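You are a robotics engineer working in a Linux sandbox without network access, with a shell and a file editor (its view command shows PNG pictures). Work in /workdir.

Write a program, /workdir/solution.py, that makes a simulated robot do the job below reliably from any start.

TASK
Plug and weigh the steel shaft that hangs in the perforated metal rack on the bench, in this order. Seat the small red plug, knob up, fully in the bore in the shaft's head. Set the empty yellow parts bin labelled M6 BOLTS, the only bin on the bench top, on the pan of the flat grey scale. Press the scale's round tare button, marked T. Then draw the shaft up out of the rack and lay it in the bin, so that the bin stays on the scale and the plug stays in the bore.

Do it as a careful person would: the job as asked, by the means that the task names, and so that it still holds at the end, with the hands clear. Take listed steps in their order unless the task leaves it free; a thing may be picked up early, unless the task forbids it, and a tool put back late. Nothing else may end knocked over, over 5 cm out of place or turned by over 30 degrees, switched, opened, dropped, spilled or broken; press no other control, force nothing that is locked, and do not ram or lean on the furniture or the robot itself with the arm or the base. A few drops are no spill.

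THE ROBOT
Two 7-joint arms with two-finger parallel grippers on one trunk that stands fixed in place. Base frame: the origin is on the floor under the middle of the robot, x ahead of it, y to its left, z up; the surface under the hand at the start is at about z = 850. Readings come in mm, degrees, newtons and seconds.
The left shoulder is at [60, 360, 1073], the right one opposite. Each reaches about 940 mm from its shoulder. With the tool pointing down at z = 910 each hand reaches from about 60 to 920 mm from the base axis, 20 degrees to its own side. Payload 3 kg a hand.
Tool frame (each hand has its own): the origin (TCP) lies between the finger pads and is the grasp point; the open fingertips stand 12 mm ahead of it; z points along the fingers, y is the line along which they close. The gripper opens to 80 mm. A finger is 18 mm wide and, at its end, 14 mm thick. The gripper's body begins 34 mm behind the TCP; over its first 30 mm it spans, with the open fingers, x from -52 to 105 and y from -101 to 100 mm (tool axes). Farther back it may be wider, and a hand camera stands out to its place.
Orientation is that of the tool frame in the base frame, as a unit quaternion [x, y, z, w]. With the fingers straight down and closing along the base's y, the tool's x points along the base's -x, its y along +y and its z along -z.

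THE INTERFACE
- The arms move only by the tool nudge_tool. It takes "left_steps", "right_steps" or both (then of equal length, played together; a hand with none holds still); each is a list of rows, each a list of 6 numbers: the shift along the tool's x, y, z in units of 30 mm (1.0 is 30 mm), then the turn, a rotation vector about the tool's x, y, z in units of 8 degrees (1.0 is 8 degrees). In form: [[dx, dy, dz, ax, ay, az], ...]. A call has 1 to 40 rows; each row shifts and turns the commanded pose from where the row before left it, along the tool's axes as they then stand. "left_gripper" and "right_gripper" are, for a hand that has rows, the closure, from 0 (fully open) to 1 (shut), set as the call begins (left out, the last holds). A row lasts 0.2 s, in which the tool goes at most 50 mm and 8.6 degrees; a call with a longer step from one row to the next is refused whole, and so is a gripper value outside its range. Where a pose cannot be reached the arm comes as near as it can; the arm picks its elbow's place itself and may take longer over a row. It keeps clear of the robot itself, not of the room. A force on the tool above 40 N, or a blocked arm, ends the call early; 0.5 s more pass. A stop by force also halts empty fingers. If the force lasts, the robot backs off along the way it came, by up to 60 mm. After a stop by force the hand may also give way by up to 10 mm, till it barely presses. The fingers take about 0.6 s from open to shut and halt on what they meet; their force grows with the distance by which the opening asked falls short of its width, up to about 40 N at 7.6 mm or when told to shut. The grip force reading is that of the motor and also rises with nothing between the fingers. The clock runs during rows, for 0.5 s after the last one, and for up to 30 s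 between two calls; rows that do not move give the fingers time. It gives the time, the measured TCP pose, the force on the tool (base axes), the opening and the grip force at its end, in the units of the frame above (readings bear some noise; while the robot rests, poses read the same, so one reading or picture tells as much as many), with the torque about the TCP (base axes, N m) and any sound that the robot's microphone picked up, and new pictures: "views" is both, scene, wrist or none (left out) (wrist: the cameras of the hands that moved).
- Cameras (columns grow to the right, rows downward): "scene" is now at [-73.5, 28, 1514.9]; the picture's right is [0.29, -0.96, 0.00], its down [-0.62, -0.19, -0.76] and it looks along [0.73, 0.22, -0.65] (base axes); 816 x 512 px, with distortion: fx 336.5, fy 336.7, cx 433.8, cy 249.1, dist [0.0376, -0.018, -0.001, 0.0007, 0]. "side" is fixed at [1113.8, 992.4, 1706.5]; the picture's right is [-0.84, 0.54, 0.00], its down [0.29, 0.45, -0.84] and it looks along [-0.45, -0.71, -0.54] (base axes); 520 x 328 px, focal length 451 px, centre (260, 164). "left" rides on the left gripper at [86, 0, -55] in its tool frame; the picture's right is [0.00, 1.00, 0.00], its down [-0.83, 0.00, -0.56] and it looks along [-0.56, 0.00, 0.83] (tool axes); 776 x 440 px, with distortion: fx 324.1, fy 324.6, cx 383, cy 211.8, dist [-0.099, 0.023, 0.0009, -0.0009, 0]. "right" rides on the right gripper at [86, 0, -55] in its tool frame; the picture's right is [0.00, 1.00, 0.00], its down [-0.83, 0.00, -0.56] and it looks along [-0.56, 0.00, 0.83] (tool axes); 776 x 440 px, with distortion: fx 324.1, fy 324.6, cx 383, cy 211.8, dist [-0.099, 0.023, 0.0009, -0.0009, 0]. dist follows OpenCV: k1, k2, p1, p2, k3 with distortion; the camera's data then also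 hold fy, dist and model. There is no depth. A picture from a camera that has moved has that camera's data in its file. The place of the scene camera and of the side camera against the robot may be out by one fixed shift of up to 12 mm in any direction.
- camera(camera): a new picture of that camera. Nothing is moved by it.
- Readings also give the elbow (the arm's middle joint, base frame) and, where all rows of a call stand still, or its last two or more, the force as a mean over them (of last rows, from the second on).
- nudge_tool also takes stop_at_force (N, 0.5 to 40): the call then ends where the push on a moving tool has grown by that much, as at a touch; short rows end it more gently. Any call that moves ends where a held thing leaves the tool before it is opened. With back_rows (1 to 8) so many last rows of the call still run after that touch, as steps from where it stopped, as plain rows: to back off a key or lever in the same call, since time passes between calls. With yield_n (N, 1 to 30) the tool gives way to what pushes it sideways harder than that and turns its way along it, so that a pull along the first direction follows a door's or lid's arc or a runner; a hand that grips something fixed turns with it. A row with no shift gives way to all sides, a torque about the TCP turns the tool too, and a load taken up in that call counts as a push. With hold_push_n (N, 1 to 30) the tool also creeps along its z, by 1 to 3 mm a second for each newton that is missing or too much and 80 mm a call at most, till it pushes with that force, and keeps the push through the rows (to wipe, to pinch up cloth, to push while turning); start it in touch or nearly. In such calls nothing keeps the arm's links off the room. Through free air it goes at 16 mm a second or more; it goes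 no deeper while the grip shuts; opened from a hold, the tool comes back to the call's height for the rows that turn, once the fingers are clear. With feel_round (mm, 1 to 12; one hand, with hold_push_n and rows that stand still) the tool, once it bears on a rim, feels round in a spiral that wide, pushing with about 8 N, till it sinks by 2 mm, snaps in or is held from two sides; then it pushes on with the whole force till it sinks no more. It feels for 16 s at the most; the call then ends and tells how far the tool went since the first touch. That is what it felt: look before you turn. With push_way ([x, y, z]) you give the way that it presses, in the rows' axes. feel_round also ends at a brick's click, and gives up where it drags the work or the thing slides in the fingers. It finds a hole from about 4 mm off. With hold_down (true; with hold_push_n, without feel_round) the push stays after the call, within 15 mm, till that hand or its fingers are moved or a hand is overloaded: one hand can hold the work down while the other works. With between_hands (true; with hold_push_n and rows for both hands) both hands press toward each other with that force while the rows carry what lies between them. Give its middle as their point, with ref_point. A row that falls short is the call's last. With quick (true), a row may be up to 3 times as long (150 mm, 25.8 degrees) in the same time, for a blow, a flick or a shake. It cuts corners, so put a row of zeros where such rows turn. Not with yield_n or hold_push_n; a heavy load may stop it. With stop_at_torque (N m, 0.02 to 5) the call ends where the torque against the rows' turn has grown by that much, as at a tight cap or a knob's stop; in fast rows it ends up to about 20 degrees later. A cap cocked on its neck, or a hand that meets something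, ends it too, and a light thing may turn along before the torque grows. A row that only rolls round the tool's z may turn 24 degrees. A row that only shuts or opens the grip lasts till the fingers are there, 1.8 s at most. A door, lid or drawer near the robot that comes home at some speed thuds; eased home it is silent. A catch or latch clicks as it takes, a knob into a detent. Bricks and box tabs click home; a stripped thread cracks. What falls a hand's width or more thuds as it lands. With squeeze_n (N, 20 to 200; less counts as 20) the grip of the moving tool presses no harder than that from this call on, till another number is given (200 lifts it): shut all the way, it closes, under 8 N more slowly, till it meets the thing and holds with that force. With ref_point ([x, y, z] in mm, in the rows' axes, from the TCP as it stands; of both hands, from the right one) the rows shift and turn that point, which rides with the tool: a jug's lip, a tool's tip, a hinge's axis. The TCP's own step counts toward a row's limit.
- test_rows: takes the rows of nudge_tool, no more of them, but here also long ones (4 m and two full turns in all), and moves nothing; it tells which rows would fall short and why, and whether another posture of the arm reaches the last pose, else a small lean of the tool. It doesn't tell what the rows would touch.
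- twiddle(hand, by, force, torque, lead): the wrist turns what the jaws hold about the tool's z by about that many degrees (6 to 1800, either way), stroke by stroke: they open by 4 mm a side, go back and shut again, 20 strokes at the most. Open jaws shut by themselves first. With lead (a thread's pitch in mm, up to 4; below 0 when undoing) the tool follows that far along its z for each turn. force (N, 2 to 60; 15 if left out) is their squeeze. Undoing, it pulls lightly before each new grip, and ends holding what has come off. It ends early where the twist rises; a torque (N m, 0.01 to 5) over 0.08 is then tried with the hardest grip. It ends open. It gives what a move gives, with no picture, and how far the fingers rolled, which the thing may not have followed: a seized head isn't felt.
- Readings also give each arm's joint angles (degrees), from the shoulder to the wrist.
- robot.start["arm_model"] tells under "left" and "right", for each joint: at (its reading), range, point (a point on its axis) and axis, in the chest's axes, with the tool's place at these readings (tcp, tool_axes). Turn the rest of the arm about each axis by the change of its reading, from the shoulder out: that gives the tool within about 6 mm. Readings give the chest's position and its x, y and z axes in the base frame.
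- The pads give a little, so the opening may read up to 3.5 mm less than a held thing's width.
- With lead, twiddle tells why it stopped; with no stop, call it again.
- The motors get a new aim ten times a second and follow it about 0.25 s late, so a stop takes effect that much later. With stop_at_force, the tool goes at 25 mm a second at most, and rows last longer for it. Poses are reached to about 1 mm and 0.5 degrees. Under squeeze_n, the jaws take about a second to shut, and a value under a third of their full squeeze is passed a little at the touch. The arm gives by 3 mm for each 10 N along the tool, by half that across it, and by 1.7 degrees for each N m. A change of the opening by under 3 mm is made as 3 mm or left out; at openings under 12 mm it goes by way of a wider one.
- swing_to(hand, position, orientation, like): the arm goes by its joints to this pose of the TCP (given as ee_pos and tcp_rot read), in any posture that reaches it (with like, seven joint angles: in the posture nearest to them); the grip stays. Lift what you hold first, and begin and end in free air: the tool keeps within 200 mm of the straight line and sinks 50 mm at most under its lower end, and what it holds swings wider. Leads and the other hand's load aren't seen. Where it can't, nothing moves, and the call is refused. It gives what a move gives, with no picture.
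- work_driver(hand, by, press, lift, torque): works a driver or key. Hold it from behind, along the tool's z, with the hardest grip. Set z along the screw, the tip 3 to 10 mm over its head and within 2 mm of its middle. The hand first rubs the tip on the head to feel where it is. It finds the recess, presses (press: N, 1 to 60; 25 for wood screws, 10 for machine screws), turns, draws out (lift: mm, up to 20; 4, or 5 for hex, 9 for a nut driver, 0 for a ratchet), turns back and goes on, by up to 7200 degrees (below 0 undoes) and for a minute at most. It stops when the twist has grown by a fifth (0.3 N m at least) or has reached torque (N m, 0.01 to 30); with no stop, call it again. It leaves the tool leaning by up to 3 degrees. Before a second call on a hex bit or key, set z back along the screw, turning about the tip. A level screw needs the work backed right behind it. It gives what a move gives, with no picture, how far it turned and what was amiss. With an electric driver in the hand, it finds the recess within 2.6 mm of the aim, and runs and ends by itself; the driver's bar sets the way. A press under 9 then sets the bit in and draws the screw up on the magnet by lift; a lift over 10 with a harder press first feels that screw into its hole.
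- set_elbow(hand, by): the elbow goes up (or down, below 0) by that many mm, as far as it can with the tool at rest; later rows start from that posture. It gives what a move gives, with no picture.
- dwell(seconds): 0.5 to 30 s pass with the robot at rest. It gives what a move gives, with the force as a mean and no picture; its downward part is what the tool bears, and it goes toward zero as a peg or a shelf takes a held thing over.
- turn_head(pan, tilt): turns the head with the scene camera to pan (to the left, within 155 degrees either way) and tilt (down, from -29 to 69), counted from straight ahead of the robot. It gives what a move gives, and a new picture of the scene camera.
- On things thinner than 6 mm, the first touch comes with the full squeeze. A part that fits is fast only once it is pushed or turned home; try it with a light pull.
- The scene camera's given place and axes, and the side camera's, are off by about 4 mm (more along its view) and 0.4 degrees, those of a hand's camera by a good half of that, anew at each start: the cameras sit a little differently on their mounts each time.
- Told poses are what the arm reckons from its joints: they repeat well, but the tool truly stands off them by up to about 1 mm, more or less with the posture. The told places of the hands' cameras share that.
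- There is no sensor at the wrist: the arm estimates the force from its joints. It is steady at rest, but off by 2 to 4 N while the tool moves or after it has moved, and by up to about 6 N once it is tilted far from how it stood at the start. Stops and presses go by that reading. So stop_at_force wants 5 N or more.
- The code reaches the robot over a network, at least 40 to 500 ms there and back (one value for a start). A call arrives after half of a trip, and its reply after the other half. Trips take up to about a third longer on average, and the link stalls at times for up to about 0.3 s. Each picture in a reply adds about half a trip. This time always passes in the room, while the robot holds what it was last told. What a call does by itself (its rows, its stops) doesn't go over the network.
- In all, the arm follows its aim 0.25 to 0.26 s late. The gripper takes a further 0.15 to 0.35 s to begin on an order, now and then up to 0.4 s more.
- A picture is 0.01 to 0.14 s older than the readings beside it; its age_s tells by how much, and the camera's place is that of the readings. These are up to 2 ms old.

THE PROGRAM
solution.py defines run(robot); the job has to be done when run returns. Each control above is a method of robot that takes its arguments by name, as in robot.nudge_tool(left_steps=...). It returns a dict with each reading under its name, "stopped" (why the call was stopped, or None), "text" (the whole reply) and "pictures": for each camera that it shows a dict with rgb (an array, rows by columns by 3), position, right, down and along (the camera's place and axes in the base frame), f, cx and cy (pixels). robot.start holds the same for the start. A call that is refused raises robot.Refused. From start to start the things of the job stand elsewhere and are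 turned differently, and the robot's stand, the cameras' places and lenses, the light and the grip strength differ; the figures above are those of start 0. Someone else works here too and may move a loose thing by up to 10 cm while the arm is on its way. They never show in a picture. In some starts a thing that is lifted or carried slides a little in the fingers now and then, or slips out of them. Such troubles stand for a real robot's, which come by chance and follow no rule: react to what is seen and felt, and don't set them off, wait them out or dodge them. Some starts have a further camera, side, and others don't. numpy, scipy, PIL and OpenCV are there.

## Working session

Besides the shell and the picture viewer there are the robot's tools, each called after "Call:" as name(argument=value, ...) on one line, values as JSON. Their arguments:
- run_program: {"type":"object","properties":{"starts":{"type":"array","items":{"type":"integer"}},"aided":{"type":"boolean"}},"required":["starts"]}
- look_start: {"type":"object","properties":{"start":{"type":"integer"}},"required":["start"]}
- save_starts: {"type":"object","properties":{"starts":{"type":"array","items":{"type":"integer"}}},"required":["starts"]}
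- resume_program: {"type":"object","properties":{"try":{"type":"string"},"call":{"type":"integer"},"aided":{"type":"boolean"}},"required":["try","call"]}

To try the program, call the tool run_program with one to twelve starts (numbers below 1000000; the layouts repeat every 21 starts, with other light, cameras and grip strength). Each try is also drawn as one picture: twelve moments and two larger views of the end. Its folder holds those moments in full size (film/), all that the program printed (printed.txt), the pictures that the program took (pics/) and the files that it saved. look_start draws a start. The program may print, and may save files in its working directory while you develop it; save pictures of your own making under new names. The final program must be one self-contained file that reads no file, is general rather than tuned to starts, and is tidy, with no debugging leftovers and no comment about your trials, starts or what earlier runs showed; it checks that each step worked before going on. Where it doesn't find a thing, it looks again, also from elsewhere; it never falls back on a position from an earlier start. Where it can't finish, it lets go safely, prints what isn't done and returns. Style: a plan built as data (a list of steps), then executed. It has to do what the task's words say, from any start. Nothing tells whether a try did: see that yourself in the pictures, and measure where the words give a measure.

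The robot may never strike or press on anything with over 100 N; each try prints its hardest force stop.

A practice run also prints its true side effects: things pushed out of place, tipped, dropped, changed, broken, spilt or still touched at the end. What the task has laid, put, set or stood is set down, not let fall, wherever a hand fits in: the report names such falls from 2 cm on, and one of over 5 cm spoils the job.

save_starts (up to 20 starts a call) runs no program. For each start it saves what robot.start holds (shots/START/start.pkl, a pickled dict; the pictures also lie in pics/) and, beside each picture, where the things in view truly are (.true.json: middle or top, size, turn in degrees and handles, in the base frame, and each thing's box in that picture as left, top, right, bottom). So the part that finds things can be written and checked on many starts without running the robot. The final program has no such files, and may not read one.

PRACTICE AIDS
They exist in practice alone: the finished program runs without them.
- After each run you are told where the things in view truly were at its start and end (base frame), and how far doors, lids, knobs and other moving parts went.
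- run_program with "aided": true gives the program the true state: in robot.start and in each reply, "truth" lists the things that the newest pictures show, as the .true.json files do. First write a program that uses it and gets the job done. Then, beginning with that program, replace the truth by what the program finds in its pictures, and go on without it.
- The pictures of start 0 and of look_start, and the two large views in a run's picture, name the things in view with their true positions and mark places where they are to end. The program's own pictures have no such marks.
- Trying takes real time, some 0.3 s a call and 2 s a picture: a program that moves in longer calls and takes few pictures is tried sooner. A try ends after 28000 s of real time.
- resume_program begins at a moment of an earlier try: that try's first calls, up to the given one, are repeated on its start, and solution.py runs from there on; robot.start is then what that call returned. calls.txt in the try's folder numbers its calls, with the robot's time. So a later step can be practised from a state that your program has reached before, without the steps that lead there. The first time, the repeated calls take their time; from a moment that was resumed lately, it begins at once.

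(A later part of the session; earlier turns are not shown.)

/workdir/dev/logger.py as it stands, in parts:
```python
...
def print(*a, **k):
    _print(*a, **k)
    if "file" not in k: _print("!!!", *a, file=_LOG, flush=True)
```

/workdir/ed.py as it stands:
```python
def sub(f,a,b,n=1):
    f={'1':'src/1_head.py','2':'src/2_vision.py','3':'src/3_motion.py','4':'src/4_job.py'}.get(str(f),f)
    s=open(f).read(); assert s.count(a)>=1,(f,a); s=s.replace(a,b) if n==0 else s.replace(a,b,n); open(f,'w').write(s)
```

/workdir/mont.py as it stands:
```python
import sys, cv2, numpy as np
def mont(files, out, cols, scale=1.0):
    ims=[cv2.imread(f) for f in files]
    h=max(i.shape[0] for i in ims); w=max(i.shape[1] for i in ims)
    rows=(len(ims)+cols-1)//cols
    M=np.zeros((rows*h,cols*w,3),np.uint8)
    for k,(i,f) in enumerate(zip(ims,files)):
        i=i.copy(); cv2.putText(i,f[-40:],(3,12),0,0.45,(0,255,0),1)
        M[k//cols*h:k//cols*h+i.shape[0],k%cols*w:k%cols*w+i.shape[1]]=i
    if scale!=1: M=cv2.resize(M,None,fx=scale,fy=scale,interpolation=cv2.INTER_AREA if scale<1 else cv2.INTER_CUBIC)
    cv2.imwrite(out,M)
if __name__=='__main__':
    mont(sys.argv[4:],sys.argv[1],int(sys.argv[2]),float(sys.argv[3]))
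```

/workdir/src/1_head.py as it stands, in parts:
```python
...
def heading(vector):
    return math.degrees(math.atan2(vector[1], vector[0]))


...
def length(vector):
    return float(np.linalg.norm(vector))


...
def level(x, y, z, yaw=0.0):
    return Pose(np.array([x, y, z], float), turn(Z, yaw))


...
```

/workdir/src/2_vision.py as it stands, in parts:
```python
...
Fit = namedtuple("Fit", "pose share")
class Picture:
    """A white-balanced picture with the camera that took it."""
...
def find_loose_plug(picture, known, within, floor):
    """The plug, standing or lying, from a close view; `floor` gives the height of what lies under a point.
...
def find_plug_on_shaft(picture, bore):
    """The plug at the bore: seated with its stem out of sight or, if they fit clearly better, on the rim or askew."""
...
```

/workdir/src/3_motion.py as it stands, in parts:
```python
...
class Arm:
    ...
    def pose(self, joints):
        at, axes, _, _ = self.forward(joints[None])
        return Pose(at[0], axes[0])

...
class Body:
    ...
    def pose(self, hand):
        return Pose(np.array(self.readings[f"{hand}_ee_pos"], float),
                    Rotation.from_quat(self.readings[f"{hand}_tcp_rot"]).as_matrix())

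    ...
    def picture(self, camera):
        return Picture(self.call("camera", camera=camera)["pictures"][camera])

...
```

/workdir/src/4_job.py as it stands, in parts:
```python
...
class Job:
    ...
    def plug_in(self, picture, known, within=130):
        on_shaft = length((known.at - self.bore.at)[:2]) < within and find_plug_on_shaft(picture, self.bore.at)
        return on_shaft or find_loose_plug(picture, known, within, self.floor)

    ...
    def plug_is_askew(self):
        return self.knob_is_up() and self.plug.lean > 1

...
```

```bash
cd /workdir && cat src/2_vision.py
```

```text
# -------------------------------------------------------------------- vision

Blob = namedtuple("Blob", "middle area rim")
Fit = namedtuple("Fit", "pose share")


class Picture:
    """A white-balanced picture with the camera that took it."""

    def __init__(self, data):
        rgb = np.asarray(data["rgb"], np.float32)
        sample = rgb[::4, ::4].reshape(-1, 3) + 1
        bright = sample.max(1)
        grey = sample[(sample.min(1) > 0.7 * bright) & (bright > 50) & (bright < 240)]
        cast = np.median(grey / grey[:, 1:2], axis=0) if len(grey) > 200 else np.ones(3)
        self.rgb = (rgb / cast).astype(np.float32)
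        self.size = np.array(rgb.shape[1::-1])
        u, _, vt = np.linalg.svd(np.array([data["right"], data["down"], data["along"]], float).T)
        self.pose = Pose(np.array(data["position"], float), u @ vt)
        self.f = data["f"]
        self.lens = np.array([[self.f, 0, data["cx"]], [0, data.get("fy", self.f), data["cy"]], [0, 0, 1]])
        self.dist = np.array(data.get("dist", np.zeros(5)), float)
        self.field = length(self.flat([[0, 0]])) * 1.15

    def flat(self, pixels):
        """Pixels as points on the undistorted image plane at unit distance."""
        pixels = np.asarray(pixels, float).reshape(-1, 1, 2)
        return cv2.undistortPointsIter(pixels, self.lens, self.dist, None, None, (3, 30, 1e-9))[:, 0]

    def project(self, points):
        local = self.pose.local(points)
        return local[..., :2] / np.maximum(local[..., 2:], 1.0)

    def pixels(self, points):
        x, y = np.moveaxis(self.project(points), -1, 0)
        k1, k2, p1, p2, k3 = self.dist
        square = x * x + y * y
        stretch = 1 + square * (k1 + square * (k2 + square * k3))
        bent = np.stack([x * stretch + 2 * p1 * x * y + p2 * (square + 2 * x * x),
                         y * stretch + 2 * p2 * x * y + p1 * (square + 2 * y * y)], -1)
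        return np.where(square[..., None] < self.field ** 2, bent * np.diag(self.lens)[:2] + self.lens[:2, 2], -99)

    def shows(self, points):
        pixels = self.pixels(points)
        return ((pixels > 3) & (pixels < self.size - 4)).all(-1)

    def on_level(self, pixels, z):
        """Where the rays through these pixels meet a level plane."""
        flat = self.flat(pixels)
        rays = np.c_[flat, np.ones(len(flat))] @ self.pose.axes.T
        return self.pose.at + rays * ((z - self.pose.at[2]) / np.minimum(rays[:, 2:], -1e-3))

    def grain(self, point):
        """The width of a pixel at a point."""
        return max(self.pose.local(point)[2], 1.0) / self.f

    def from_above(self, frame, half, cell):
        """The plane of a frame as a map: its colours, and the point of each cell."""
        x, y = np.meshgrid(*(np.arange(-round(h / cell), round(h / cell) + 1) * cell for h in half), indexing="ij")
        points = frame.place(np.stack([x, y, 0 * x], -1))
        blur = 0.5 * cell / self.grain(frame.at)
        source = cv2.GaussianBlur(self.rgb, (0, 0), blur) if blur > 0.6 else self.rgb
        columns, rows = cv2.split(self.pixels(points).astype(np.float32))
        return cv2.remap(source, columns, rows, cv2.INTER_LINEAR, borderMode=cv2.BORDER_REPLICATE), points

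    def blobs(self, mask, least):
        """The patches of a mask, largest first, each with its rim away from the picture's border."""
        found = []
        fine = cv2.resize(mask.astype(np.uint8), None, fx=2, fy=2, interpolation=cv2.INTER_NEAREST)
        for contour in cv2.findContours(fine, cv2.RETR_EXTERNAL, cv2.CHAIN_APPROX_NONE)[0]:
            moments = cv2.moments(contour)
            if moments["m00"] >= 4 * least:
                rim = contour[::max(1, len(contour) // 240), 0] / 2 - 0.25
                middle = np.array([moments["m10"], moments["m01"]]) / moments["m00"] / 2 - 0.25
                found.append(Blob(middle, moments["m00"] / 4, rim[((rim > 1) & (rim < self.size - 2)).all(1)]))
        return sorted((blob for blob in found if len(blob.rim) > 7), key=lambda blob: -blob.area)

    def red_blobs(self):
        r, g, b = cv2.split(cv2.GaussianBlur(self.rgb, (0, 0), 0.6))
        excess = (r - g - 6) * (g - b < 0.17 * r)       # holds up in glare
        ratio = excess / (r + g + 1)                    # holds up in shade
        count, patches = cv2.connectedComponents(np.uint8(ratio > 0.12))
        usual_excess, usual_ratio = (np.asarray(ndimage.median(measure, patches, range(count)))[patches]
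                                     for measure in (excess, ratio))
        return self.blobs((usual_ratio > 0.2) & ((excess > 0.55 * usual_excess) | (ratio > 0.55 * usual_ratio)), 15)

    def yellow_blobs(self):
        r, g, b = cv2.split(cv2.GaussianBlur(self.rgb, (0, 0), 0.6))
        mask = (g - b > 0.3 * (g + b) + 6) & (g > 0.55 * r) & (g < 1.05 * r)
        return self.blobs(cv2.morphologyEx(mask.astype(np.uint8), cv2.MORPH_OPEN, np.ones((3, 3))), 400)

    def outside(self, flat, solids):
        """How many pixels each image point lies outside the outline of some convex solids."""
        distances = []
        for solid in solids:
            corners = self.project(solid)
            hull = corners[cv2.convexHull(corners.astype(np.float32), returnPoints=False)[:, 0]]
            edges = np.roll(hull, -1, 0) - hull
            normals = edges[:, ::-1] * [1, -1] / (np.linalg.norm(edges, axis=1, keepdims=True) + 1e-12)
            distances.append((flat @ normals.T - (hull * normals).sum(1)).max(1))
        return np.min(distances, 0) * self.f

    def fit(self, rim, solids, posed, guess, doubt):
        """Move solids till their outline follows a rim, of which a part may be an occluder's edge.

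        `posed` makes a pose of the unknowns, which start at `guess` and may be off by `doubt`."""
        flat, doubt = self.flat(rim), np.asarray(doubt, float)

        def errors(change):
            pose = posed(*(guess + change * doubt))
            return self.outside(flat, [pose.place(solid) for solid in solids])

        def costs(change, slack):
            off = errors(change)
            soft = np.where(off > 0, 2 * slack, slack)
            return np.r_[np.sign(off) * soft * np.sqrt(np.log1p((off / soft) ** 2)), 2 * change]

        change = np.zeros(len(doubt))
        for slack in (10.0, 3.0, 1.0):
            change = least_squares(costs, change, args=(slack,), method="lm", max_nfev=120, xtol=1e-3, ftol=1e-3).x
        return Fit(posed(*(guess + change * doubt)), float(np.mean(np.exp(-(errors(change) / 2) ** 2))))


def best_pose(fits, least):
    best = max(fits, key=lambda fit: fit.share, default=None)
    return best.pose if best and best.share > least else None


def offsets(reach, cell):
    """The place of each cell of a square map against its middle one."""
    count = round(reach / cell)
    return np.stack(np.mgrid[-count:count + 1, -count:count + 1], -1) * cell


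def contrast(channel, inside, outside, noise):
    """For each cell of a map, how far a patch there stands out from its surround, against the scatter in both."""
    means, scatter = [], noise ** 2
    for patch in (inside, outside):
        weights = np.float32(patch / patch.sum())
        mean, square = (cv2.filter2D(np.float32(channel ** power), -1, weights) for power in (1, 2))
        means.append(mean)
        scatter = scatter + np.maximum(square - mean ** 2, 0)
    return np.maximum(means[0] - means[1], 0) / np.sqrt(scatter)


def ring_edges(image, radius):
    """For each cell of a map, how well the edges around it follow a circle (radius in cells)."""
    shade = np.log(image.mean(2) + 20)
    slope = cv2.Sobel(shade, cv2.CV_32F, 1, 0) + 1j * cv2.Sobel(shade, cv2.CV_32F, 0, 1)
    edges = slope ** 2 / (abs(slope) ** 2 + 0.06)
    y, x = np.mgrid[-math.ceil(radius) - 2:math.ceil(radius) + 3, -math.ceil(radius) - 2:math.ceil(radius) + 3]
    weight = np.exp(-(np.hypot(x, y) - radius) ** 2 / 1.5)
    ring = weight * np.exp(2j * np.arctan2(y, x)) / weight.sum()
    return (cv2.filter2D(np.float32(edges.real), -1, np.float32(ring.real))
            + cv2.filter2D(np.float32(edges.imag), -1, np.float32(ring.imag)))


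def darker_than_round(image, inner, outer):
    """For each cell of a map, how much darker a disc is there than the ring round it, on every side."""
    shade = np.log(image.mean(2) + 20)
    y, x = np.mgrid[-math.ceil(outer):math.ceil(outer) + 1, -math.ceil(outer):math.ceil(outer) + 1]
    radius = np.hypot(x, y)
    ring = (radius > (inner + outer) / 2) & (radius <= outer)
    patches = [radius <= inner] + [ring & (side > radius / 2) for side in (x, -x, y, -y)]
    disc, *sides = (cv2.filter2D(shade, -1, np.float32(patch / patch.sum())) for patch in patches)
    return np.min(sides, 0) - disc


def find_rack(picture):
    """The rack's top plate, by its lattice of round holes; x leads away from the robot."""
    cell = 3.0
    image, points = picture.from_above(level(800, 0, RACK_TOP), (600, 900), cell)
    rings = cv2.GaussianBlur(ring_edges(image, HOLE_RADIUS / cell) * picture.shows(points), (0, 0), 0.8)
    rings = np.float32(np.minimum(rings, 0.3))
    fits = []
    for yaw in range(-45, 46):
        holes = np.round((RACK_HOLES @ turn(Z, yaw).T)[:, :2] / cell).astype(int)
        score = sum(np.roll(rings, -hole, (0, 1)) for hole in holes) / len(holes)
        fits.append(Fit(level(*points.reshape(-1, 3)[score.argmax()], yaw), score.max()))
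    rack = best_pose(fits, 0.2)
    return rack if rack and picture.shows(rack.place(RACK_HOLES * [1.7, 1.4, 0])).all() else None


def likely_heads(picture, rack):
    """The places above the rack's holes, those first that look most like a bore in a bright head."""
    cell = 2.0
    image, points = picture.from_above(rack.shifted(Z * (HEAD_TOP - RACK_TOP)), RACK_HALF, cell)
    rings = ring_edges(image, BORE_RADIUS / cell) + ring_edges(image, HEAD_RADIUS / cell)
    score = darker_than_round(image, 10 / cell, HEAD_RADIUS / cell) * np.maximum(rings, 0.02)
    places = rack.place(RACK_HOLES + Z * (HEAD_TOP - RACK_TOP))
    return sorted(places, key=lambda place: -score[np.linalg.norm(points - place, axis=-1) < 10].max())


def find_bore(picture, near, within):
    """The middle of the dark bore in the shaft's bright head, from a close view."""
    image, points = picture.from_above(level(*near[:2], HEAD_TOP - 1), (within + 25, within + 25), 1.0)
    shade, radius = image.mean(2), np.linalg.norm(offsets(20, 1.0), axis=-1)
    score = contrast(-np.log(shade + 20), abs(radius - 11) < 1.5, abs(radius - 17) < 2, 0.15)
    score *= picture.shows(points) & (np.linalg.norm(points - near, axis=-1) < within)
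    cell = np.array(np.unravel_index(score.argmax(), score.shape))
    rays, radii = round_solid(0, 0, 1)[:32, :2], np.arange(10, 18, 0.1)
    profiles = ndimage.map_coordinates(shade, np.moveaxis(cell + rays[:, None] * radii[:, None], -1, 0))
    rim = rays * radii[np.gradient(profiles, axis=1).argmax(1), None]
    circle = least_squares(lambda c: np.linalg.norm(rim - c[:2], axis=1) - c[2], [0, 0, BORE_RADIUS],
                           loss="cauchy", f_scale=0.4)
    if score.max() < 1.8 or abs(circle.x[2] - BORE_RADIUS) > 1.5 or np.median(abs(circle.fun)) > 0.65:
        return None
    return level(*(points[tuple(cell)][:2] + circle.x[:2]), HEAD_TOP)


def find_scale(picture, area, half, least):
    """The scale, by its pale green display and the dark button beside it, in a part of the bench."""
    cell = float(np.clip(0.7 * picture.grain(area.at), 1.0, 2.0))
    image, points = picture.from_above(level(*area.at[:2], PAN_TOP + 1, area.yaw), half, cell)
    r, g, b = cv2.split(cv2.GaussianBlur(image, (0, 0), 1 / cell))
    greenness = (g - np.maximum(r, b)) / (g + 10)
    grid = offsets(45, cell)
    radius = np.linalg.norm(grid, axis=-1)
    dark = contrast(-np.log(g + 20), abs(radius - 6.5) < 2, abs(radius - 14) < 2.5, 0.05) * picture.shows(points)
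    best, display, button = least, None, None
    for yaw in range(-60, 61, 4):
        depth = (DISPLAY_HALF - abs(grid @ turn(Z, yaw)[:2, :2])).min(-1)
        panel = contrast(greenness, depth > 1, abs(depth + 4.5) < 2.5, 0.01)
        offset = turn(Z, yaw) @ (BUTTON_AT - DISPLAY_AT)
        score = panel * np.roll(dark, -np.round(offset[:2] / cell).astype(int), (0, 1))
        if score.max() > best:
            best, spot = score.max(), points.reshape(-1, 3)[score.argmax()]
            display, button = (points.reshape(-1, 3)[(sign * (np.linalg.norm(points - near, axis=-1) < 7)).argmax()]
                               for sign, near in ((panel, spot), (dark, spot + area.axes @ offset)))
    if display is None:
        return None
    axes = turn(Z, heading(display - button) - 90)
    return Pose(np.r_[(button - axes @ BUTTON_AT)[:2], PAN_TOP], axes)


def text_width(picture, scale):
    """How wide the writing on the scale's display is; None if the display is out of sight."""
    image, points = picture.from_above(Pose(scale.place(DISPLAY_AT), scale.axes), DISPLAY_HALF - 3, 0.5)
    shade = cv2.GaussianBlur(image.mean(2), (0, 0), 1.0)
    inked = np.flatnonzero((shade < 0.68 * np.percentile(shade, 70)).sum(0) > 3)
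    return (inked[-1] - inked[0]) * 0.5 if len(inked) and picture.shows(points).all() else None


def convex_part(rim):
    """A rim without the bays that things in front cut into it."""
    hull = cv2.convexHull(np.float32(rim))
    return rim[[cv2.pointPolygonTest(hull, point.tolist(), True) < 2.5 for point in rim]]


def find_bin(picture, floor, known=None):
    """The bin standing anywhere in the picture; `floor` gives the height of what lies under a point.

    Where both ends could be the lip, it is taken to point the way it was known to."""
    fits = []
    for blob in picture.yellow_blobs()[:3]:
        middle, rim = picture.on_level(blob.middle, BENCH + BIN_HIGH / 2)[0], convex_part(blob.rim)
        if 0.5 < blob.area * picture.grain(middle) ** 2 / (BIN_LONG * BIN_WIDE) < 2.5:
            fits += [picture.fit(rim, [BIN_SOLID], level, [*middle[:2], floor(middle), yaw], [60, 60, 4, 60])
                     for yaw in range(0, 360, 45)]
    if known:
        fits = [Fit(pose, share + 0.03 * pose.axes[:, 0] @ known.axes[:, 0]) for pose, share in fits]
    pose = best_pose(fits, 0.65)
    return pose and level(*pose.at[:2], floor(pose.at), pose.yaw)


def refit_bin(picture, known):
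    """The bin near where it was, from a view that may show only a part of it."""
    pose = best_pose([picture.fit(convex_part(blob.rim), [BIN_SOLID], level, [*known.at, known.yaw], [10, 10, 4, 5])
                      for blob in picture.yellow_blobs()[:1]], 0.4)
    return pose and level(*pose.at[:2], known.at[2], pose.yaw)


def resting_plug(x, y, z, yaw, lean):
    """A plug on a surface, with the middle of its flange over x, y and its knob leaning toward yaw."""
    axes = turn(Z, yaw) @ turn(Y, lean)
    lowest = min((solid @ axes[2]).min() for solid in PLUG_SOLIDS)
    return Pose(np.r_[[x, y] - PLUG_WAIST * axes[:2, 2], z - lowest], axes)


def upturned_plug(x, y, z):
    """A plug that stands on its knob, counted as leaning toward the robot."""
    return resting_plug(x, y, z, 180, UPSIDE_DOWN)


def is_upturned(plug):
    return plug.lean > (ON_KNOB + UPSIDE_DOWN) / 2


def caught_plug(x, y, z, yaw, lean):
    """A plug with an edge of its stem in a bore whose mouth is at x, y, z, and its knob leaning toward yaw."""
    axes = turn(turn(Z, yaw) @ Y, lean)
    return Pose(np.array([x, y, z + 6]) - CAUGHT_AT * axes[:, 2], axes)


def red_blobs_near(picture, point, within, areas=(300, 1700)):
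    """The red patches of about the plug's size that are seen in line with a point, nearest first."""
    grain = picture.grain(point)
    found = [(length(picture.flat(blob.middle)[0] - picture.project(point)) * picture.f * grain, blob)
             for blob in picture.red_blobs() if areas[0] < blob.area * grain ** 2 < areas[1]]
    return [blob for distance, blob in sorted(found, key=lambda pair: pair[0]) if distance < within]


def find_loose_plug(picture, known, within, floor):
    """The plug, standing or lying, from a close view; `floor` gives the height of what lies under a point.

    Seen end on it could point either way, and is taken to point the way it was known to."""
    waist, stance = known.place(PLUG_WAIST * Z), upturned_plug if is_upturned(known) else level
    for blob in red_blobs_near(picture, waist, within):
        z = floor(picture.on_level(blob.middle, waist[2])[0])
        x, y, _ = picture.on_level(blob.middle, z + 17)[0]
        standing = picture.fit(blob.rim, PLUG_SOLIDS, stance, [x, y, z], [10, 10, 2])
        lying = (picture.fit(blob.rim, PLUG_SOLIDS, partial(resting_plug, lean=lean), [x, y, z, yaw], [10, 10, 2, 60])
                 for lean in (ON_STEM, ON_KNOB) for yaw in range(0, 360, 60))
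        pose = standing.pose if standing.share > 0.85 else best_pose(
            [Fit(pose, share + 0.06 * pose.axes[:, 2] @ known.axes[:, 2]) for pose, share in (standing, *lying)], 0.58)
        rested = pose and resting_plug(*pose.place(PLUG_WAIST * Z)[:2], z, pose.yaw, pose.lean)
        if rested and abs(rested.at[2] - pose.at[2]) < 25:
            return rested
    return None


def find_plug_on_shaft(picture, bore):
    """The plug at the bore: seated with its stem out of sight or, if they fit clearly better, on the rim or askew."""
    seat, fits = bore - STEM[1] * Z, []
    for blob in red_blobs_near(picture, bore, 25):
        pose, share = picture.fit(blob.rim, PLUG_SOLIDS[:2], level, [*seat, 0], [5, 5, 2, 1])
        if abs(pose.at[2] - seat[2]) < HEIGHT_DOUBT and length((pose.at - seat)[:2]) < 8:
            fits.append(Fit(level(*pose.at[:2], seat[2]), share + 0.04))
        pose, share = picture.fit(blob.rim, PLUG_SOLIDS, level, [*bore, 0], [5, 5, 2, 1])
        if abs(pose.at[2] - bore[2]) < HEIGHT_DOUBT:
            fits.append(Fit(level(*pose.at[:2], bore[2]), share))
        for yaw in range(0, 360, 90):
            pose, share = picture.fit(blob.rim, PLUG_SOLIDS, caught_plug, [*bore, yaw, IN_MOUTH], [1.5, 1.5, 2, 60, 4])
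            mouth = pose.place(CAUGHT_AT * Z)[:2]
            if abs(pose.lean - IN_MOUTH) < 15 and length(mouth - bore[:2]) < 6:
                fits.append(Fit(caught_plug(*mouth, bore[2], heading(pose.axes[:, 2]), pose.lean), share))
    return best_pose(fits, 0.64)


def hanging_shaft(bore):
    return level(*(bore - SHAFT_LENGTH * Z))


def leaning_shaft(x, y, z, yaw, lean):
    """The tip of a shaft that stands in the hole at x, y, z and leans on its rim toward yaw."""
    axes = turn(turn(Z, yaw) @ Y, abs(lean))
    return Pose(level(x, y, z, yaw).place(HOLE_PLAY * X) - axes[:, 2] * TIP_DEPTH / axes[2, 2], axes)


def find_shaft(picture, bore):
    """The shaft's tip, by the plug in its head: hanging in the rack or, if that fits clearly better, leaning in it."""
    hanging, hole, fits = hanging_shaft(bore), np.r_[bore[:2], RACK_TOP], []
    solids = [solid + (SHAFT_LENGTH - STEM[1]) * Z for solid in PLUG_SOLIDS[:2]]
    for blob in red_blobs_near(picture, bore + 12 * Z, 65, (150, 2000)):
        pose, share = picture.fit(blob.rim, solids, level, [*hanging.at, 0], [3, 3, 2, 1])
        if length((pose.at - hanging.at)[:2]) < 12 and abs(pose.at[2] - hanging.at[2]) < 12:
            fits.append(Fit(hanging, share + 0.1))
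        for yaw in range(0, 360, 90):
            pose, share = picture.fit(blob.rim, solids, leaning_shaft, [*hole, yaw, 20], [0.3, 0.3, 0.5, 60, 15])
            if pose.lean < 40 and abs(pose.at[2] - RACK_TOP + TIP_DEPTH) < 12:
                fits.append(Fit(pose, share))
    return best_pose(fits, 0.45)


def shows_laid_plug(picture, bin_pose):
    """Whether, seen from above, just the knob and the edge of the flange show near the bin's lip."""
    for blob in picture.red_blobs():
        point = picture.on_level(blob.middle, bin_pose.at[2] + WALL + HEAD_RADIUS)[0]
        x, y, _ = bin_pose.local(point)
        if 70 < x < BIN_LONG / 2 and abs(y) < BIN_WIDE / 2 and 60 < blob.area * picture.grain(point) ** 2 < 450:
            return True
    return False


def find_held_plug(picture, tool, hold):
    """The plug between the fingers, where `hold` is the tool's pose in its frame as it was gripped."""
    def posed(x, y, z, pitch):
        return tool.then(Pose(np.zeros(3), turn(Y, pitch))).then(hold.inverse()).shifted([x, y, z])

    fingers = [tool.place(finger) for finger in SHUT_FINGERS]
    rims = [blob.rim[picture.outside(picture.flat(blob.rim), fingers) > 6]
            for blob in red_blobs_near(picture, posed(0, 0, 0, 0).place(Z * PLUG_WAIST), 25)]
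    return best_pose([picture.fit(rim, PLUG_SOLIDS, posed, np.zeros(4), [4, 4, 0.5, 1.5])
                      for rim in rims if len(rim) > 20], 0.4)
```

```bash
cd /workdir && P=runs/056_start3031/pics; python3 mont.py /tmp/m.png 2 1 $P/103_left.png $P/113_left.png $P/128_left.png $P/149_left.png; cat /tmp/crop.py; cat /tmp/tf.py
```

```text
import sys, json, numpy as np, cv2
sys.path.insert(0,'/workdir')
import importlib.util
src=''.join(open(f'/workdir/src/{n}').read() for n in ('1_head.py','2_vision.py','3_motion.py','4_job.py'))
S={}; exec(compile(src,'sol','exec'),S)
def load(f):
    d=json.load(open(f[:-4]+'.json')); d['rgb']=cv2.imread(f)[:,:,::-1].copy(); return S['Picture'](d)
def crops(files,out,r=45,z=4,cols=6):
    ims=[]
    for f in files:
        p=load(f); b=p.red_blobs()
        b=[x for x in b if x.area<9000]
        im=cv2.imread(f); im=cv2.copyMakeBorder(im,r,r,r,r,cv2.BORDER_CONSTANT)
        x,y=(b[0].middle.round().astype(int) if b else (100,100))
        c=cv2.resize(im[y:y+2*r,x:x+2*r],None,fx=z,fy=z,interpolation=cv2.INTER_CUBIC)
        cv2.putText(c,f.replace('runs/','').replace('/pics','')[-26:],(2,12),0,0.4,(0,255,0),1); ims.append(c)
    while len(ims)%cols: ims.append(np.zeros_like(ims[0]))
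    cv2.imwrite(out,np.vstack([np.hstack(ims[i:i+cols]) for i in range(0,len(ims),cols)]))
if __name__=='__main__':
    crops(sys.argv[2:],sys.argv[1],r=45,z=2.8,cols=5)
import sys,re; sys.path.insert(0,'/workdir')
from tp import *
from PIL import Image
def load(p):
    d=json.load(open(p[:-4]+'.json')); d['rgb']=np.array(Image.open(p).convert('RGB')); return Picture(d)
_b=best_pose
def best_pose(fits,least):
    global F; F=fits; return _b(fits,least)
find_shaft.__globals__['best_pose']=best_pose
for d in sorted(glob.glob(sys.argv[1]+'/log.txt')):
    L=open(d).read().split('\n'); pics=sorted(glob.glob(d[:-7]+'pics/*.png')); pics=[p for p in pics if '/000_' not in p]
    n=-1; bore=None; cnt=0
    for l in L:
        if re.search(r" camera \{|turn_head \{",l): n+=1
        if 'find_plug_on_shaft -> [' in l and '1021.5' in l: bore=np.array([float(x) for x in re.search(r'\[([^\]]*)\]',l).group(1).split()]); bore[2]=HEAD_TOP
        if 'attempt>lay_shaft>picture' in l and bore is not None and n<len(pics):
            t=time.time(); s=find_shaft(load(pics[n]),bore)
            h=[f.share for f in F if f.pose.lean==0]; o=[f for f in F if f.pose.lean>0]; o=max(o,key=lambda f:f.share) if o else None
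            print(pics[n][5:], 'None' if s is None else 'lean %.0f'%s.lean, 'hang',np.round(h,2).tolist(), o and 'other %.2f lean %.1f tip %s'%(o.share,o.pose.lean,o.pose.at), '%.1fs'%(time.time()-t))
```

View /tmp/m.png

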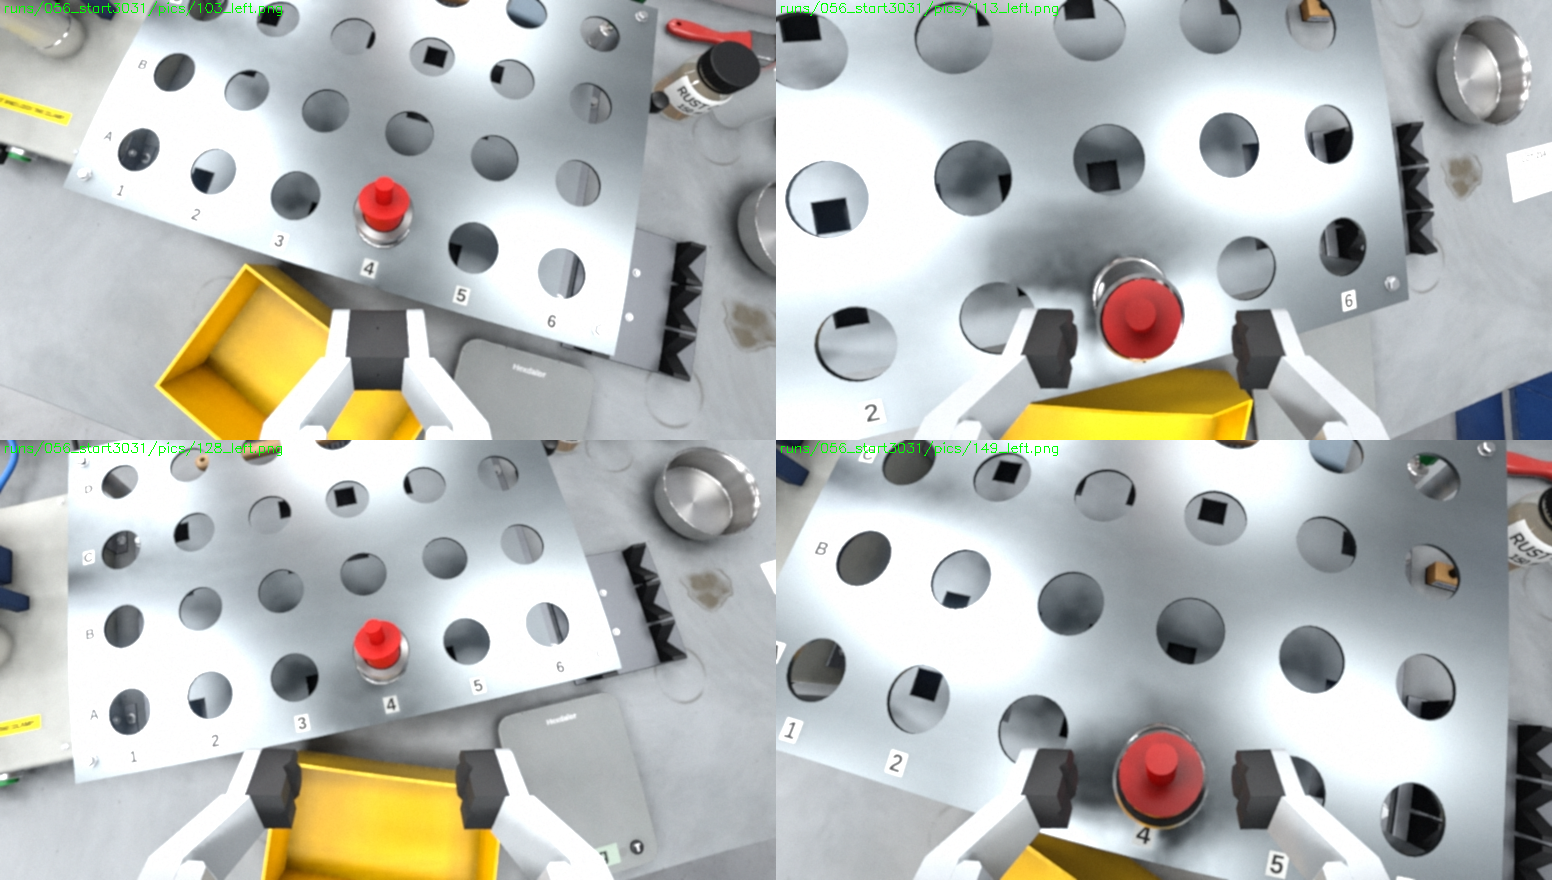

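```bash
cd /workdir && cat src/1_head.py
```

```text
"""Plug a steel shaft, tare a bin on the scale and lay the shaft in that bin.

All lengths are in mm and all angles in degrees, in the robot's base frame.
"""
import itertools
import math
from collections import namedtuple
from contextlib import suppress
from functools import partial

import cv2
import numpy as np
from scipy import ndimage
from scipy.optimize import least_squares
from scipy.spatial.transform import Rotation

# ---------------------------------------------------------------- dimensions

BENCH = 850.0                   # height of the bench top
STRIP = 275.0                   # depth of the free bench in front of the rack

RACK_TOP = BENCH + 140
RACK_HALF = np.array([180.0, 260.0])
RACK_HOLES = np.array([[83.3 * (i - 1.5), 80.0 * (j - 2.5), 0.0]
                       for i in range(4) for j in range(6)])
HOLE_RADIUS = 22.0

HEAD_TOP = RACK_TOP + 48        # top of the hanging shaft
HEAD_RADIUS = 22.0
BORE_RADIUS = 14.0
SHAFT_LENGTH = 180.0
TIP_RADIUS = 8.5
TIP_DEPTH = 107.0               # under the rack's top, of a tip that stands beside its socket
HOLE_PLAY = 5.0                 # how far the shaft's body can shift in its hole

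# Sections of the plug from its foot up: (from, to, radius).
STEM, FLANGE, KNOB = (0, 16.5, 13), (16.5, 19.5, 17), (19.5, 34, 6.2)
PLUG_WAIST = 18.0               # the middle of the flange
ON_STEM, ON_KNOB = 76.0, 126.5  # how far a plug leans when it lies on its side
TIPPING = 100.0                 # from this lean it sinks onto its stem
UPSIDE_DOWN = 180.0
IN_MOUTH = 35.0                 # how far it leans when it has caught in the bore's mouth
CAUGHT_AT = 9.5                 # where its axis then crosses the bore's

BIN_LONG, BIN_WIDE, BIN_HIGH = 243.0, 150.0, 87.0
LIP_HIGH, LIP_LONG, WALL = 57.0, 52.0, 3.0

PAN_TOP = BENCH + 18
SCALE_HALF = np.array([110.0, 85.0])
DISPLAY_HALF = np.array([12.0, 30.0])
# In the scale's frame: origin in the middle of the pan, x away from the display.
SCALE_MIDDLE = np.array([-18.0, 0.0, 0.0])
DISPLAY_AT = np.array([-104.0, 0.0, 0.0])
BUTTON_AT = np.array([-104.0, -55.0, 3.0])
BIN_AT = np.array([10.0, 0.0, 0.0])             # leaves the hand room at the button

CAMERA_AT = np.array([86.0, 0.0, -55.0])        # in the tool frame
CAMERA_ALONG = np.array([-0.56, 0.0, 0.83])
HEIGHT_DOUBT = 18.0                             # of a height told by a thing's size in one picture
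OPENING = 80.0
SIDE = {"left": 1, "right": -1}

# ------------------------------------------------------------------ geometry

X, Y, Z = np.eye(3)


class Pose(namedtuple("Pose", "at axes")):
    """A position and a rotation matrix."""

    def place(self, local):
        return self.at + np.asarray(local, float) @ self.axes.T

    def local(self, points):
        return (np.asarray(points, float) - self.at) @ self.axes

    def shifted(self, by):
        return Pose(self.at + by, self.axes)

    def then(self, inner):
        """The pose of something that stands at `inner` in this frame."""
        return Pose(self.place(inner.at), self.axes @ inner.axes)

    def inverse(self):
        return Pose(-self.at @ self.axes, self.axes.T)

    @property
    def yaw(self):
        return wrap(heading(self.axes[:, 1]) - 90)

    @property
    def lean(self):
        return math.degrees(math.acos(np.clip(self.axes[2, 2], -1, 1)))


def turn(axis, angle):
    return cv2.Rodrigues(np.asarray(axis, float) * math.radians(angle))[0]


def turn_between(first, second):
    """Rotation vector, in degrees and in the first frame, that leads to the second."""
    return Rotation.from_matrix(first.T @ second).as_rotvec(degrees=True)


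def heading(vector):
    return math.degrees(math.atan2(vector[1], vector[0]))


def wrap(angle):
    return (angle + 180) % 360 - 180


def length(vector):
    return float(np.linalg.norm(vector))


def apart(first, second):
    """How far two poses are from each other, with each degree counted as a millimetre."""
    return length(first.at - second.at) + length(turn_between(first.axes, second.axes))


def close_to(pose, goal, limits):
    """Whether a level pose is off from a goal by less than the limits: along the goal's x, its y, and in yaw."""
    return (abs(np.r_[goal.local(pose.at)[:2], wrap(pose.yaw - goal.yaw)]) < limits).all()


def level(x, y, z, yaw=0.0):
    return Pose(np.array([x, y, z], float), turn(Z, yaw))


def pointing(azimuth, tilt, spin=0):
    """Tool axes with the fingers leaning from straight down toward an azimuth.

    With spin 0 the camera is on the low side of the hand, with 180 on top."""
    return turn(Z, azimuth) @ turn(Y, 180 - tilt) @ turn(Z, spin)


def looking_at(point, axes, distance):
    """The tool pose at which the hand's camera has a point in the middle of its view."""
    return Pose(point - axes @ (CAMERA_AT + CAMERA_ALONG * distance), axes)


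def between(first, second, step, swing):
    """Evenly spaced poses after the first one, up to the second."""
    spin = turn_between(first.axes, second.axes)
    count = max(1, math.ceil(length(second.at - first.at) / step), math.ceil(length(spin) / swing))
    return [Pose(first.at + (second.at - first.at) * k / count, first.axes @ turn(spin, k / count))
            for k in range(1, count + 1)]


def along(way, step, swing):
    """The poses of a way, with others put in so that no step is too long."""
    return way[:1] + [pose for first, second in zip(way, way[1:])
                      for pose in between(first, second, step, swing)]


def round_solid(low, high, radius):
    angles = np.linspace(0, 2 * math.pi, 32, endpoint=False)
    ring = np.c_[np.cos(angles), np.sin(angles), np.zeros(32)]
    return np.r_[ring * radius + Z * low, ring * radius + Z * high]


PLUG_SOLIDS = [round_solid(*section) for section in (FLANGE, KNOB, STEM)]
SHUT_FINGERS = [np.array(list(itertools.product((-9, 9), (5.5 * side, 20 * side), (-10, 12)))) for side in (-1, 1)]
# The bin's frame: origin in the middle of its underside, x toward the low lip.
BIN_SOLID = np.array([[x, side * BIN_WIDE / 2, z] for side in (-1, 1) for x, z in (
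    (-BIN_LONG / 2, 0), (-BIN_LONG / 2, BIN_HIGH), (BIN_LONG / 2 - LIP_LONG, BIN_HIGH),
    (BIN_LONG / 2, LIP_HIGH), (BIN_LONG / 2, 0))])
```

```bash
cd /workdir && cat > /tmp/ts.py <<'E'
import sys,re; sys.path.insert(0,'/workdir')
from tp import *
from PIL import Image
def load(p):
    d=json.load(open(p[:-4]+'.json')); d['rgb']=np.array(Image.open(p).convert('RGB')); return Picture(d)
_b=best_pose
def best_pose(fits,least):
    global F; F=fits; return _b(fits,least)
find_plug_on_shaft.__globals__['best_pose']=best_pose
bore=np.array([898.1,182.9,1038.])
for p in sorted(glob.glob('runs/056_start3031/pics/*left.png'))[6:40]:
    F=[]
    s=find_plug_on_shaft(load(p),bore)
    print(p[-12:], [(round(f.share,2),round(f.pose.lean),np.round(f.pose.at,1).tolist()) for f in sorted(F,key=lambda f:-f.share)][:1], 'seated',[round(f.share,2) for f in F if f.pose.at[2]<1025], 'caught',[(round(f.share,2),round(f.pose.lean),round(heading(f.pose.axes[:,2]))) for f in F if f.pose.lean>1])
E
python3 /tmp/ts.py
```

```text
066_left.png [(0.27, 41, [889.8, 181.9, 1036.8])] seated [0.24] caught [(0.27, 41, 11), (0.26, 32, 125), (0.27, 32, -99)]
076_left.png [(0.96, 37, [903.6, 184.0, 1036.4])] seated [0.88] caught [(0.91, 26, -74), (0.88, 27, 95), (0.96, 37, -166), (0.91, 27, -75)]
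081_left.png [(0.84, 39, [902.5, 184.0, 1036.7])] seated [0.43] caught [(0.34, 26, 82), (0.84, 39, -165), (0.34, 27, -54)]
087_left.png [(0.96, 37, [901.6, 183.5, 1036.4])] seated [0.95] caught [(0.96, 37, -164), (0.96, 37, -164), (0.96, 37, -163)]
094_left.png [(0.29, 41, [887.1, 183.4, 1036.8])] seated [0.25] caught [(0.29, 41, 11), (0.27, 31, 125)]
103_left.png [(0.96, 29, [894.9, 181.9, 1035.7])] seated [0.75] caught [(0.96, 29, 13), (0.78, 28, 147), (0.78, 28, 147), (0.78, 30, -115)]
108_left.png [(0.82, 28, [894.9, 182.6, 1035.6])] seated [0.65] caught [(0.82, 28, 16), (0.61, 22, 152), (0.69, 31, 131), (0.71, 30, -104)]
113_left.png [(0.98, 0, [904.6, 185.3, 1021.5])] seated [0.98] caught [(0.94, 37, 9), (0.94, 36, 11), (0.94, 37, 12), (0.94, 36, 10)]
119_left.png [(0.94, 27, [896.4, 181.4, 1035.5])] seated [0.89] caught [(0.94, 27, 27), (0.94, 27, 27)]
124_left.png [(0.94, 29, [895.5, 181.9, 1035.7])] seated [0.91] caught [(0.94, 29, 20), (0.94, 27, 23)]
128_left.png [(0.96, 29, [895.5, 183.1, 1035.7])] seated [0.77] caught [(0.96, 29, 11), (0.8, 30, 137), (0.72, 32, -178), (0.8, 26, -125)]
132_left.png [(0.79, 28, [895.0, 182.6, 1035.6])] seated [0.65] caught [(0.79, 28, 17), (0.62, 22, 156), (0.69, 31, 131), (0.69, 29, -103)]
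138_left.png [(0.96, 0, [904.9, 185.5, 1021.5])] seated [0.96] caught [(0.95, 37, 13), (0.68, 33, 86), (0.95, 36, 15), (0.95, 37, 13)]
143_left.png [(0.89, 28, [895.8, 181.3, 1035.6])] seated [0.84] caught [(0.89, 28, 26), (0.89, 28, 26), (0.71, 35, -46)]
149_left.png [(0.93, 0, [902.0, 184.2, 1021.5])] seated [0.93] caught [(0.9, 28, 18), (0.89, 31, 19), (0.9, 28, 18)]
151_left.png [(0.91, 0, [902.0, 183.9, 1021.5])] seated [0.91] caught [(0.89, 29, 15), (0.89, 29, 15), (0.72, 28, -49)]
163_left.png [(0.96, 29, [895.0, 182.2, 1035.7])] seated [0.77] caught [(0.96, 29, 13), (0.8, 29, 145), (0.8, 29, 145), (0.8, 29, -114)]
168_left.png [(0.8, 28, [894.9, 183.1, 1035.7])] seated [0.64] caught [(0.8, 28, 15), (0.61, 22, 151), (0.69, 31, 130)]
173_left.png [(0.98, 0, [904.5, 185.5, 1021.5])] seated [0.98] caught [(0.94, 36, 10), (0.94, 36, 11), (0.94, 36, 11), (0.95, 37, 8)]
179_left.png [(0.91, 28, [896.0, 181.3, 1035.6])] seated [0.86] caught [(0.91, 28, 27), (0.91, 28, 27)]
184_left.png [(0.93, 30, [895.1, 182.1, 1035.7])] seated [0.9] caught [(0.93, 30, 18), (0.93, 30, 18)]
187_left.png [(0.96, 29, [895.6, 182.5, 1035.7])] seated [0.76] caught [(0.96, 29, 13), (0.79, 30, 136), (0.72, 33, -180), (0.8, 27, -126)]
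192_left.png [(0.85, 29, [894.7, 182.9, 1035.7])] seated [0.67] caught [(0.85, 29, 15), (0.63, 22, 150), (0.74, 31, 130), (0.72, 30, -103)]
197_left.png [(0.96, 0, [904.8, 185.4, 1021.5])] seated [0.96] caught [(0.94, 36, 11), (0.94, 36, 12), (0.94, 36, 12), (0.94, 36, 11)]
202_left.png [(0.93, 27, [895.9, 181.6, 1035.6])] seated [0.88] caught [(0.93, 27, 23), (0.93, 27, 23)]
208_left.png [(0.91, 0, [901.9, 184.1, 1021.5])] seated [0.91] caught [(0.88, 29, 14), (0.88, 29, 14), (0.88, 29, 13)]
210_left.png [(0.93, 0, [902.0, 184.3, 1021.5])] seated [0.93] caught [(0.9, 30, 14), (0.79, 29, -47)]
222_left.png [(0.96, 29, [895.0, 182.3, 1035.7])] seated [0.77] caught [(0.96, 29, 14), (0.8, 28, 146), (0.8, 28, 147), (0.8, 29, -113)]
226_left.png [(0.79, 28, [894.9, 182.7, 1035.7])] seated [0.64] caught [(0.79, 28, 16), (0.61, 24, 154), (0.69, 31, 131), (0.68, 29, -102)]
232_left.png [(0.97, 0, [904.6, 185.8, 1021.5])] seated [0.97] caught [(0.94, 36, 16), (0.66, 35, 84), (0.94, 36, 18), (0.94, 36, 14)]
237_left.png [(0.93, 29, [895.8, 182.0, 1035.7])] seated [0.87] caught [(0.93, 29, 15), (0.93, 29, 15), (0.93, 29, 14)]
242_left.png [(0.96, 31, [895.4, 182.1, 1035.9])] seated [0.9] caught [(0.96, 31, 14), (0.96, 31, 14), (0.96, 32, 13), (0.96, 31, 13)]
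246_left.png [(0.96, 28, [895.9, 182.7, 1035.6])] seated [0.79] caught [(0.96, 28, 13), (0.82, 30, 136), (0.82, 30, 136), (0.82, 27, -127)]
250_left.png [(0.81, 28, [894.9, 182.5, 1035.6])] seated [0.64] caught [(0.81, 28, 18), (0.68, 31, 131), (0.68, 31, 131), (0.68, 30, -102)]
```

```bash
cd /workdir && grep -l "find_plug_on_shaft.*lean" runs/*/log.txt | while read f; do echo $f $(grep -c "find_plug_on_shaft.*lean" $f) $(tail -1 ${f%log.txt}printed.txt); done | tail -40; cat dev/drop.py; cat dev/faults.py
```

```text
runs/038_start0/log.txt 2 Done.
runs/038_start10/log.txt 2 Done.
runs/038_start15/log.txt 5 Done.
runs/038_start19/log.txt 4 Done.
runs/038_start3/log.txt 15 Done.
runs/038_start5/log.txt 7 Done.
runs/038_start8/log.txt 70 Not done: seat the plug in the shaft's bore
runs/039_start1/log.txt 5 Done.
runs/039_start11/log.txt 2 Done.
runs/039_start16/log.txt 2 Done.
runs/039_start20/log.txt 9 Done.
runs/039_start4/log.txt 12 Not done: seat the plug in the shaft's bore
runs/039_start6/log.txt 2 Done.
runs/039_start7/log.txt 4 Done.
runs/039_start8/log.txt 2 Done.
runs/043_start2/log.txt 2 Done.
runs/053_start3016/log.txt 2 Done.
runs/053_start3018/log.txt 2 Done.
runs/056_start3031/log.txt 30 Not done: seat the plug in the shaft's bore; set the bin on the scale; press the tare button; lay the shaft in the bin

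# ---- test hook: let the plug go once just above the bore
_carry = Job.carry
_dropped = []
def _drop(self, hand, way, gaps, name, **o):
    if name == "plug" and o.get("swing") == 4 and not _dropped and length(self.bore.at[:2] - [750, 82]) > 25:
        _dropped.append(1)
        rng = np.random.default_rng(int(self.bore.at[0] * 1000) % 9973)
        off = np.r_[rng.uniform(-4, 4, 2), rng.uniform(-3, 12)]
        _carry(self, hand, [way[-1].shifted(off)], gaps, name, **o)
        self.body.grip(hand, 30); self.body.grip(hand, 30); self.holding = None
        raise Setback(f"hook: dropped at {off}")
    _carry(self, hand, way, gaps, name, **o)
Job.carry = _drop
PLAN[3:] = []

# ---- test hooks: reject a good hold once at chosen stages
_ch = Job.check_hold
_count = {}
_FAULTS = {}
def _check(self, hand, gaps, name):
    _ch(self, hand, gaps, name)
    if not _FAULTS:
        k = int(self.bore.at[0] > 675) + 2 * int(self.bore.at[1] > 150)
        _FAULTS.update([dict(plug={1}, bin={1}, shaft={1}), dict(plug={2}, bin={2}, shaft={2}),
                        dict(plug={5}, bin=set(), shaft={3, 8}), dict(plug={7}, bin=set(), shaft={6})][k])
    _count[name] = _count.get(name, 0) + 1
    if _count[name] in _FAULTS[name]:
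        raise Setback(f"hook: fault {name} {_count[name]}")
Job.check_hold = _check
```

```bash
cd /workdir && cat > /tmp/e.py <<'E'
from ed import sub
sub(2,'''def find_plug_on_shaft(picture, bore):
    """The plug at the bore: seated with its stem out of sight or, if they fit clearly better, on the rim or askew."""
''','''def find_plug_on_shaft(picture, bore, askew=False):
    """The plug at the bore: seated with its stem out of sight or, if they fit clearly better, on the rim or askew.

    Seen end on, a plug that is askew looks seated, so it counts if another view has shown it askew."""
''')
sub(2,'''fits.append(Fit(level(*pose.at[:2], seat[2]), share + 0.04))''','''fits.append(Fit(level(*pose.at[:2], seat[2]), share + (-0.08 if askew else 0.04)))''')
sub(4,'''    def plug_in(self, picture, known, within=130):
        on_shaft = length((known.at - self.bore.at)[:2]) < within and find_plug_on_shaft(picture, self.bore.at)
        return on_shaft or find_loose_plug(picture, known, within, self.floor)
''','''    def plug_in(self, picture, known, askew=False, within=130):
        on_shaft = length((known.at - self.bore.at)[:2]) < within and find_plug_on_shaft(picture, self.bore.at, askew)
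        return on_shaft or find_loose_plug(picture, known, within, self.floor)
''')
sub(4,'''known, self.plug = self.plug, self.plug_in(self.body.picture(route.hand), self.plug)''','''known, self.plug = self.plug, self.plug_in(self.body.picture(route.hand), self.plug, self.plug_is_askew())''')
E
PYTHONPATH=. python3 /tmp/e.py && grep -n "plug_in" src/4_job.py && cat mk.sh && sh mk.sh && awk 'length>120' src/*.py | head; cat dev/logger.py
```

```text
301:    def plug_in(self, picture, known, askew=False, within=130):
313:            return self.inspect(spot.at + 17 * Z, 230, partial(self.plug_in, known=spot))
414:            known, self.plug = self.plug, self.plug_in(self.body.picture(route.hand), self.plug, self.plug_is_askew())
cd /workdir; cat src/[1-4]*.py > solution.py; [ "$1" = clean ] || cat dev/logger.py >> solution.py; python3 -m py_compile solution.py && wc solution.py
 1714 10477 86567 solution.py


# ---- dev logger
import sys, time, traceback
np.set_printoptions(precision=1, suppress=True, linewidth=220)
_LOG = open("log.txt", "w")
_T = {}
_N = [0]
def _log(*a):
    print(*a, file=_LOG, flush=True)
def _p(p):
    if p is None: return "None"
    return f"{p.at} yaw {p.yaw:.1f}" + ("" if p.lean < 0.3 else f" lean {p.lean:.1f}")
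_NAMES = {'red bore plug': 'plug', 'steel shaft': 'shaft', 'yellow parts bin': 'bin', 'kitchen scale pan': 'pan'}
def _truth(r):
    for t in r.get("truth") or []:
        n = _NAMES.get(t.get("name"))
        if n:
            v = (np.round(t.get("centre", t.get("top")), 1).tolist(), t.get("yaw"), t.get("tilt"))
            old = _T.get(n)
            if old is None or length(np.array(old[0]) - v[0]) > 0.9 or abs((old[1] or 0) - (v[1] or 0)) > 1:
                _log("          TRUE", n, *v)
                _T[n] = v
_call = Body.call
def _logged(self, control, **a):
    if not _N[0]: _truth(self.robot.start)
    _N[0] += 1
    try:
        r = _call(self, control, **a)
    except Setback as e:
        _log("  REFUSED", control, e); raise
    who = [f.name for f in traceback.extract_stack()[:-1] if f.name not in ("call", "nudge", "follow", "run", "perform", "<module>", "wrapped", "_logged", "<lambda>")][-3:]
    h = a.get("hand") or next((k[:-6] for k in a if k.endswith("_steps")), None)
    s = f"{_N[0]:3d} t={self.readings.get('clock', 0):.0f} {'>'.join(who)}"
    if control == "test_rows":
        s += " test " + str(r.get(h + " hand would fall short", "ok"))[:230]
    elif h:
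        p = self.pose(h)
        s += f" {h[0]} {p.at} F{np.array(r[h + '_force'])} g{r[h + '_finger_gap']}"
        if control == "swing_to": s += f" dJ{abs(self.joints(h) - a["like"]).max():.0f}"
        else: s += " |J" + ",".join(f"{v:.0f}" for v in self.joints(h)) + "|"
        if r["stopped"]: s += " STOP " + r["stopped"][:110]
        i = r["text"].find("heard")
        if i >= 0: s += " " + r["text"][i:i + 60].split("\n")[0]
    else:
        s += f" {control} {a}"
    _log(s); _truth(r)
    return r
Body.call = _logged
def _wrap(name):
    f = globals()[name]
    def wrapped(*a, **k):
        t = time.process_time(); r = f(*a, **k)
        _log(f"      {name} -> {_p(r) if isinstance(r, Pose) else r} ({time.process_time() - t:.1f}s)")
        return r
    globals()[name] = wrapped
for _n in [n for n in list(globals()) if n.startswith(("find_", "refit_")) or n in ("text_width", "shows_laid_plug")]:
    _wrap(_n)
_best = best_pose
def best_pose(fits, least):
    if fits: _log(f"        share {max(f.share for f in fits):.2f}/{least}")
    return _best(fits, least)
_choose = Body.choose
def _chosen(self, options, *a, **k):
    t = time.process_time(); r = _choose(self, options, *a, **k)
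    if r is None or r.choice is not None:
        _log(f"      choose({len(options)}) ->", r and (r.hand, round(r.score), " ".join(f"{k}={v:.0f}" if isinstance(v, (float, int)) else f"{k}={v.yaw:.0f}/{v.lean:.0f}@{v.at}" if isinstance(v, Pose) else f"{k}={v}" for k, v in r.choice._asdict().items())), f"({time.process_time() - t:.1f}s)")
    return r
Body.choose = _chosen
_print = print
def print(*a, **k):
    _print(*a, **k)
    if "file" not in k: _print("!!!", *a, file=_LOG, flush=True)
```

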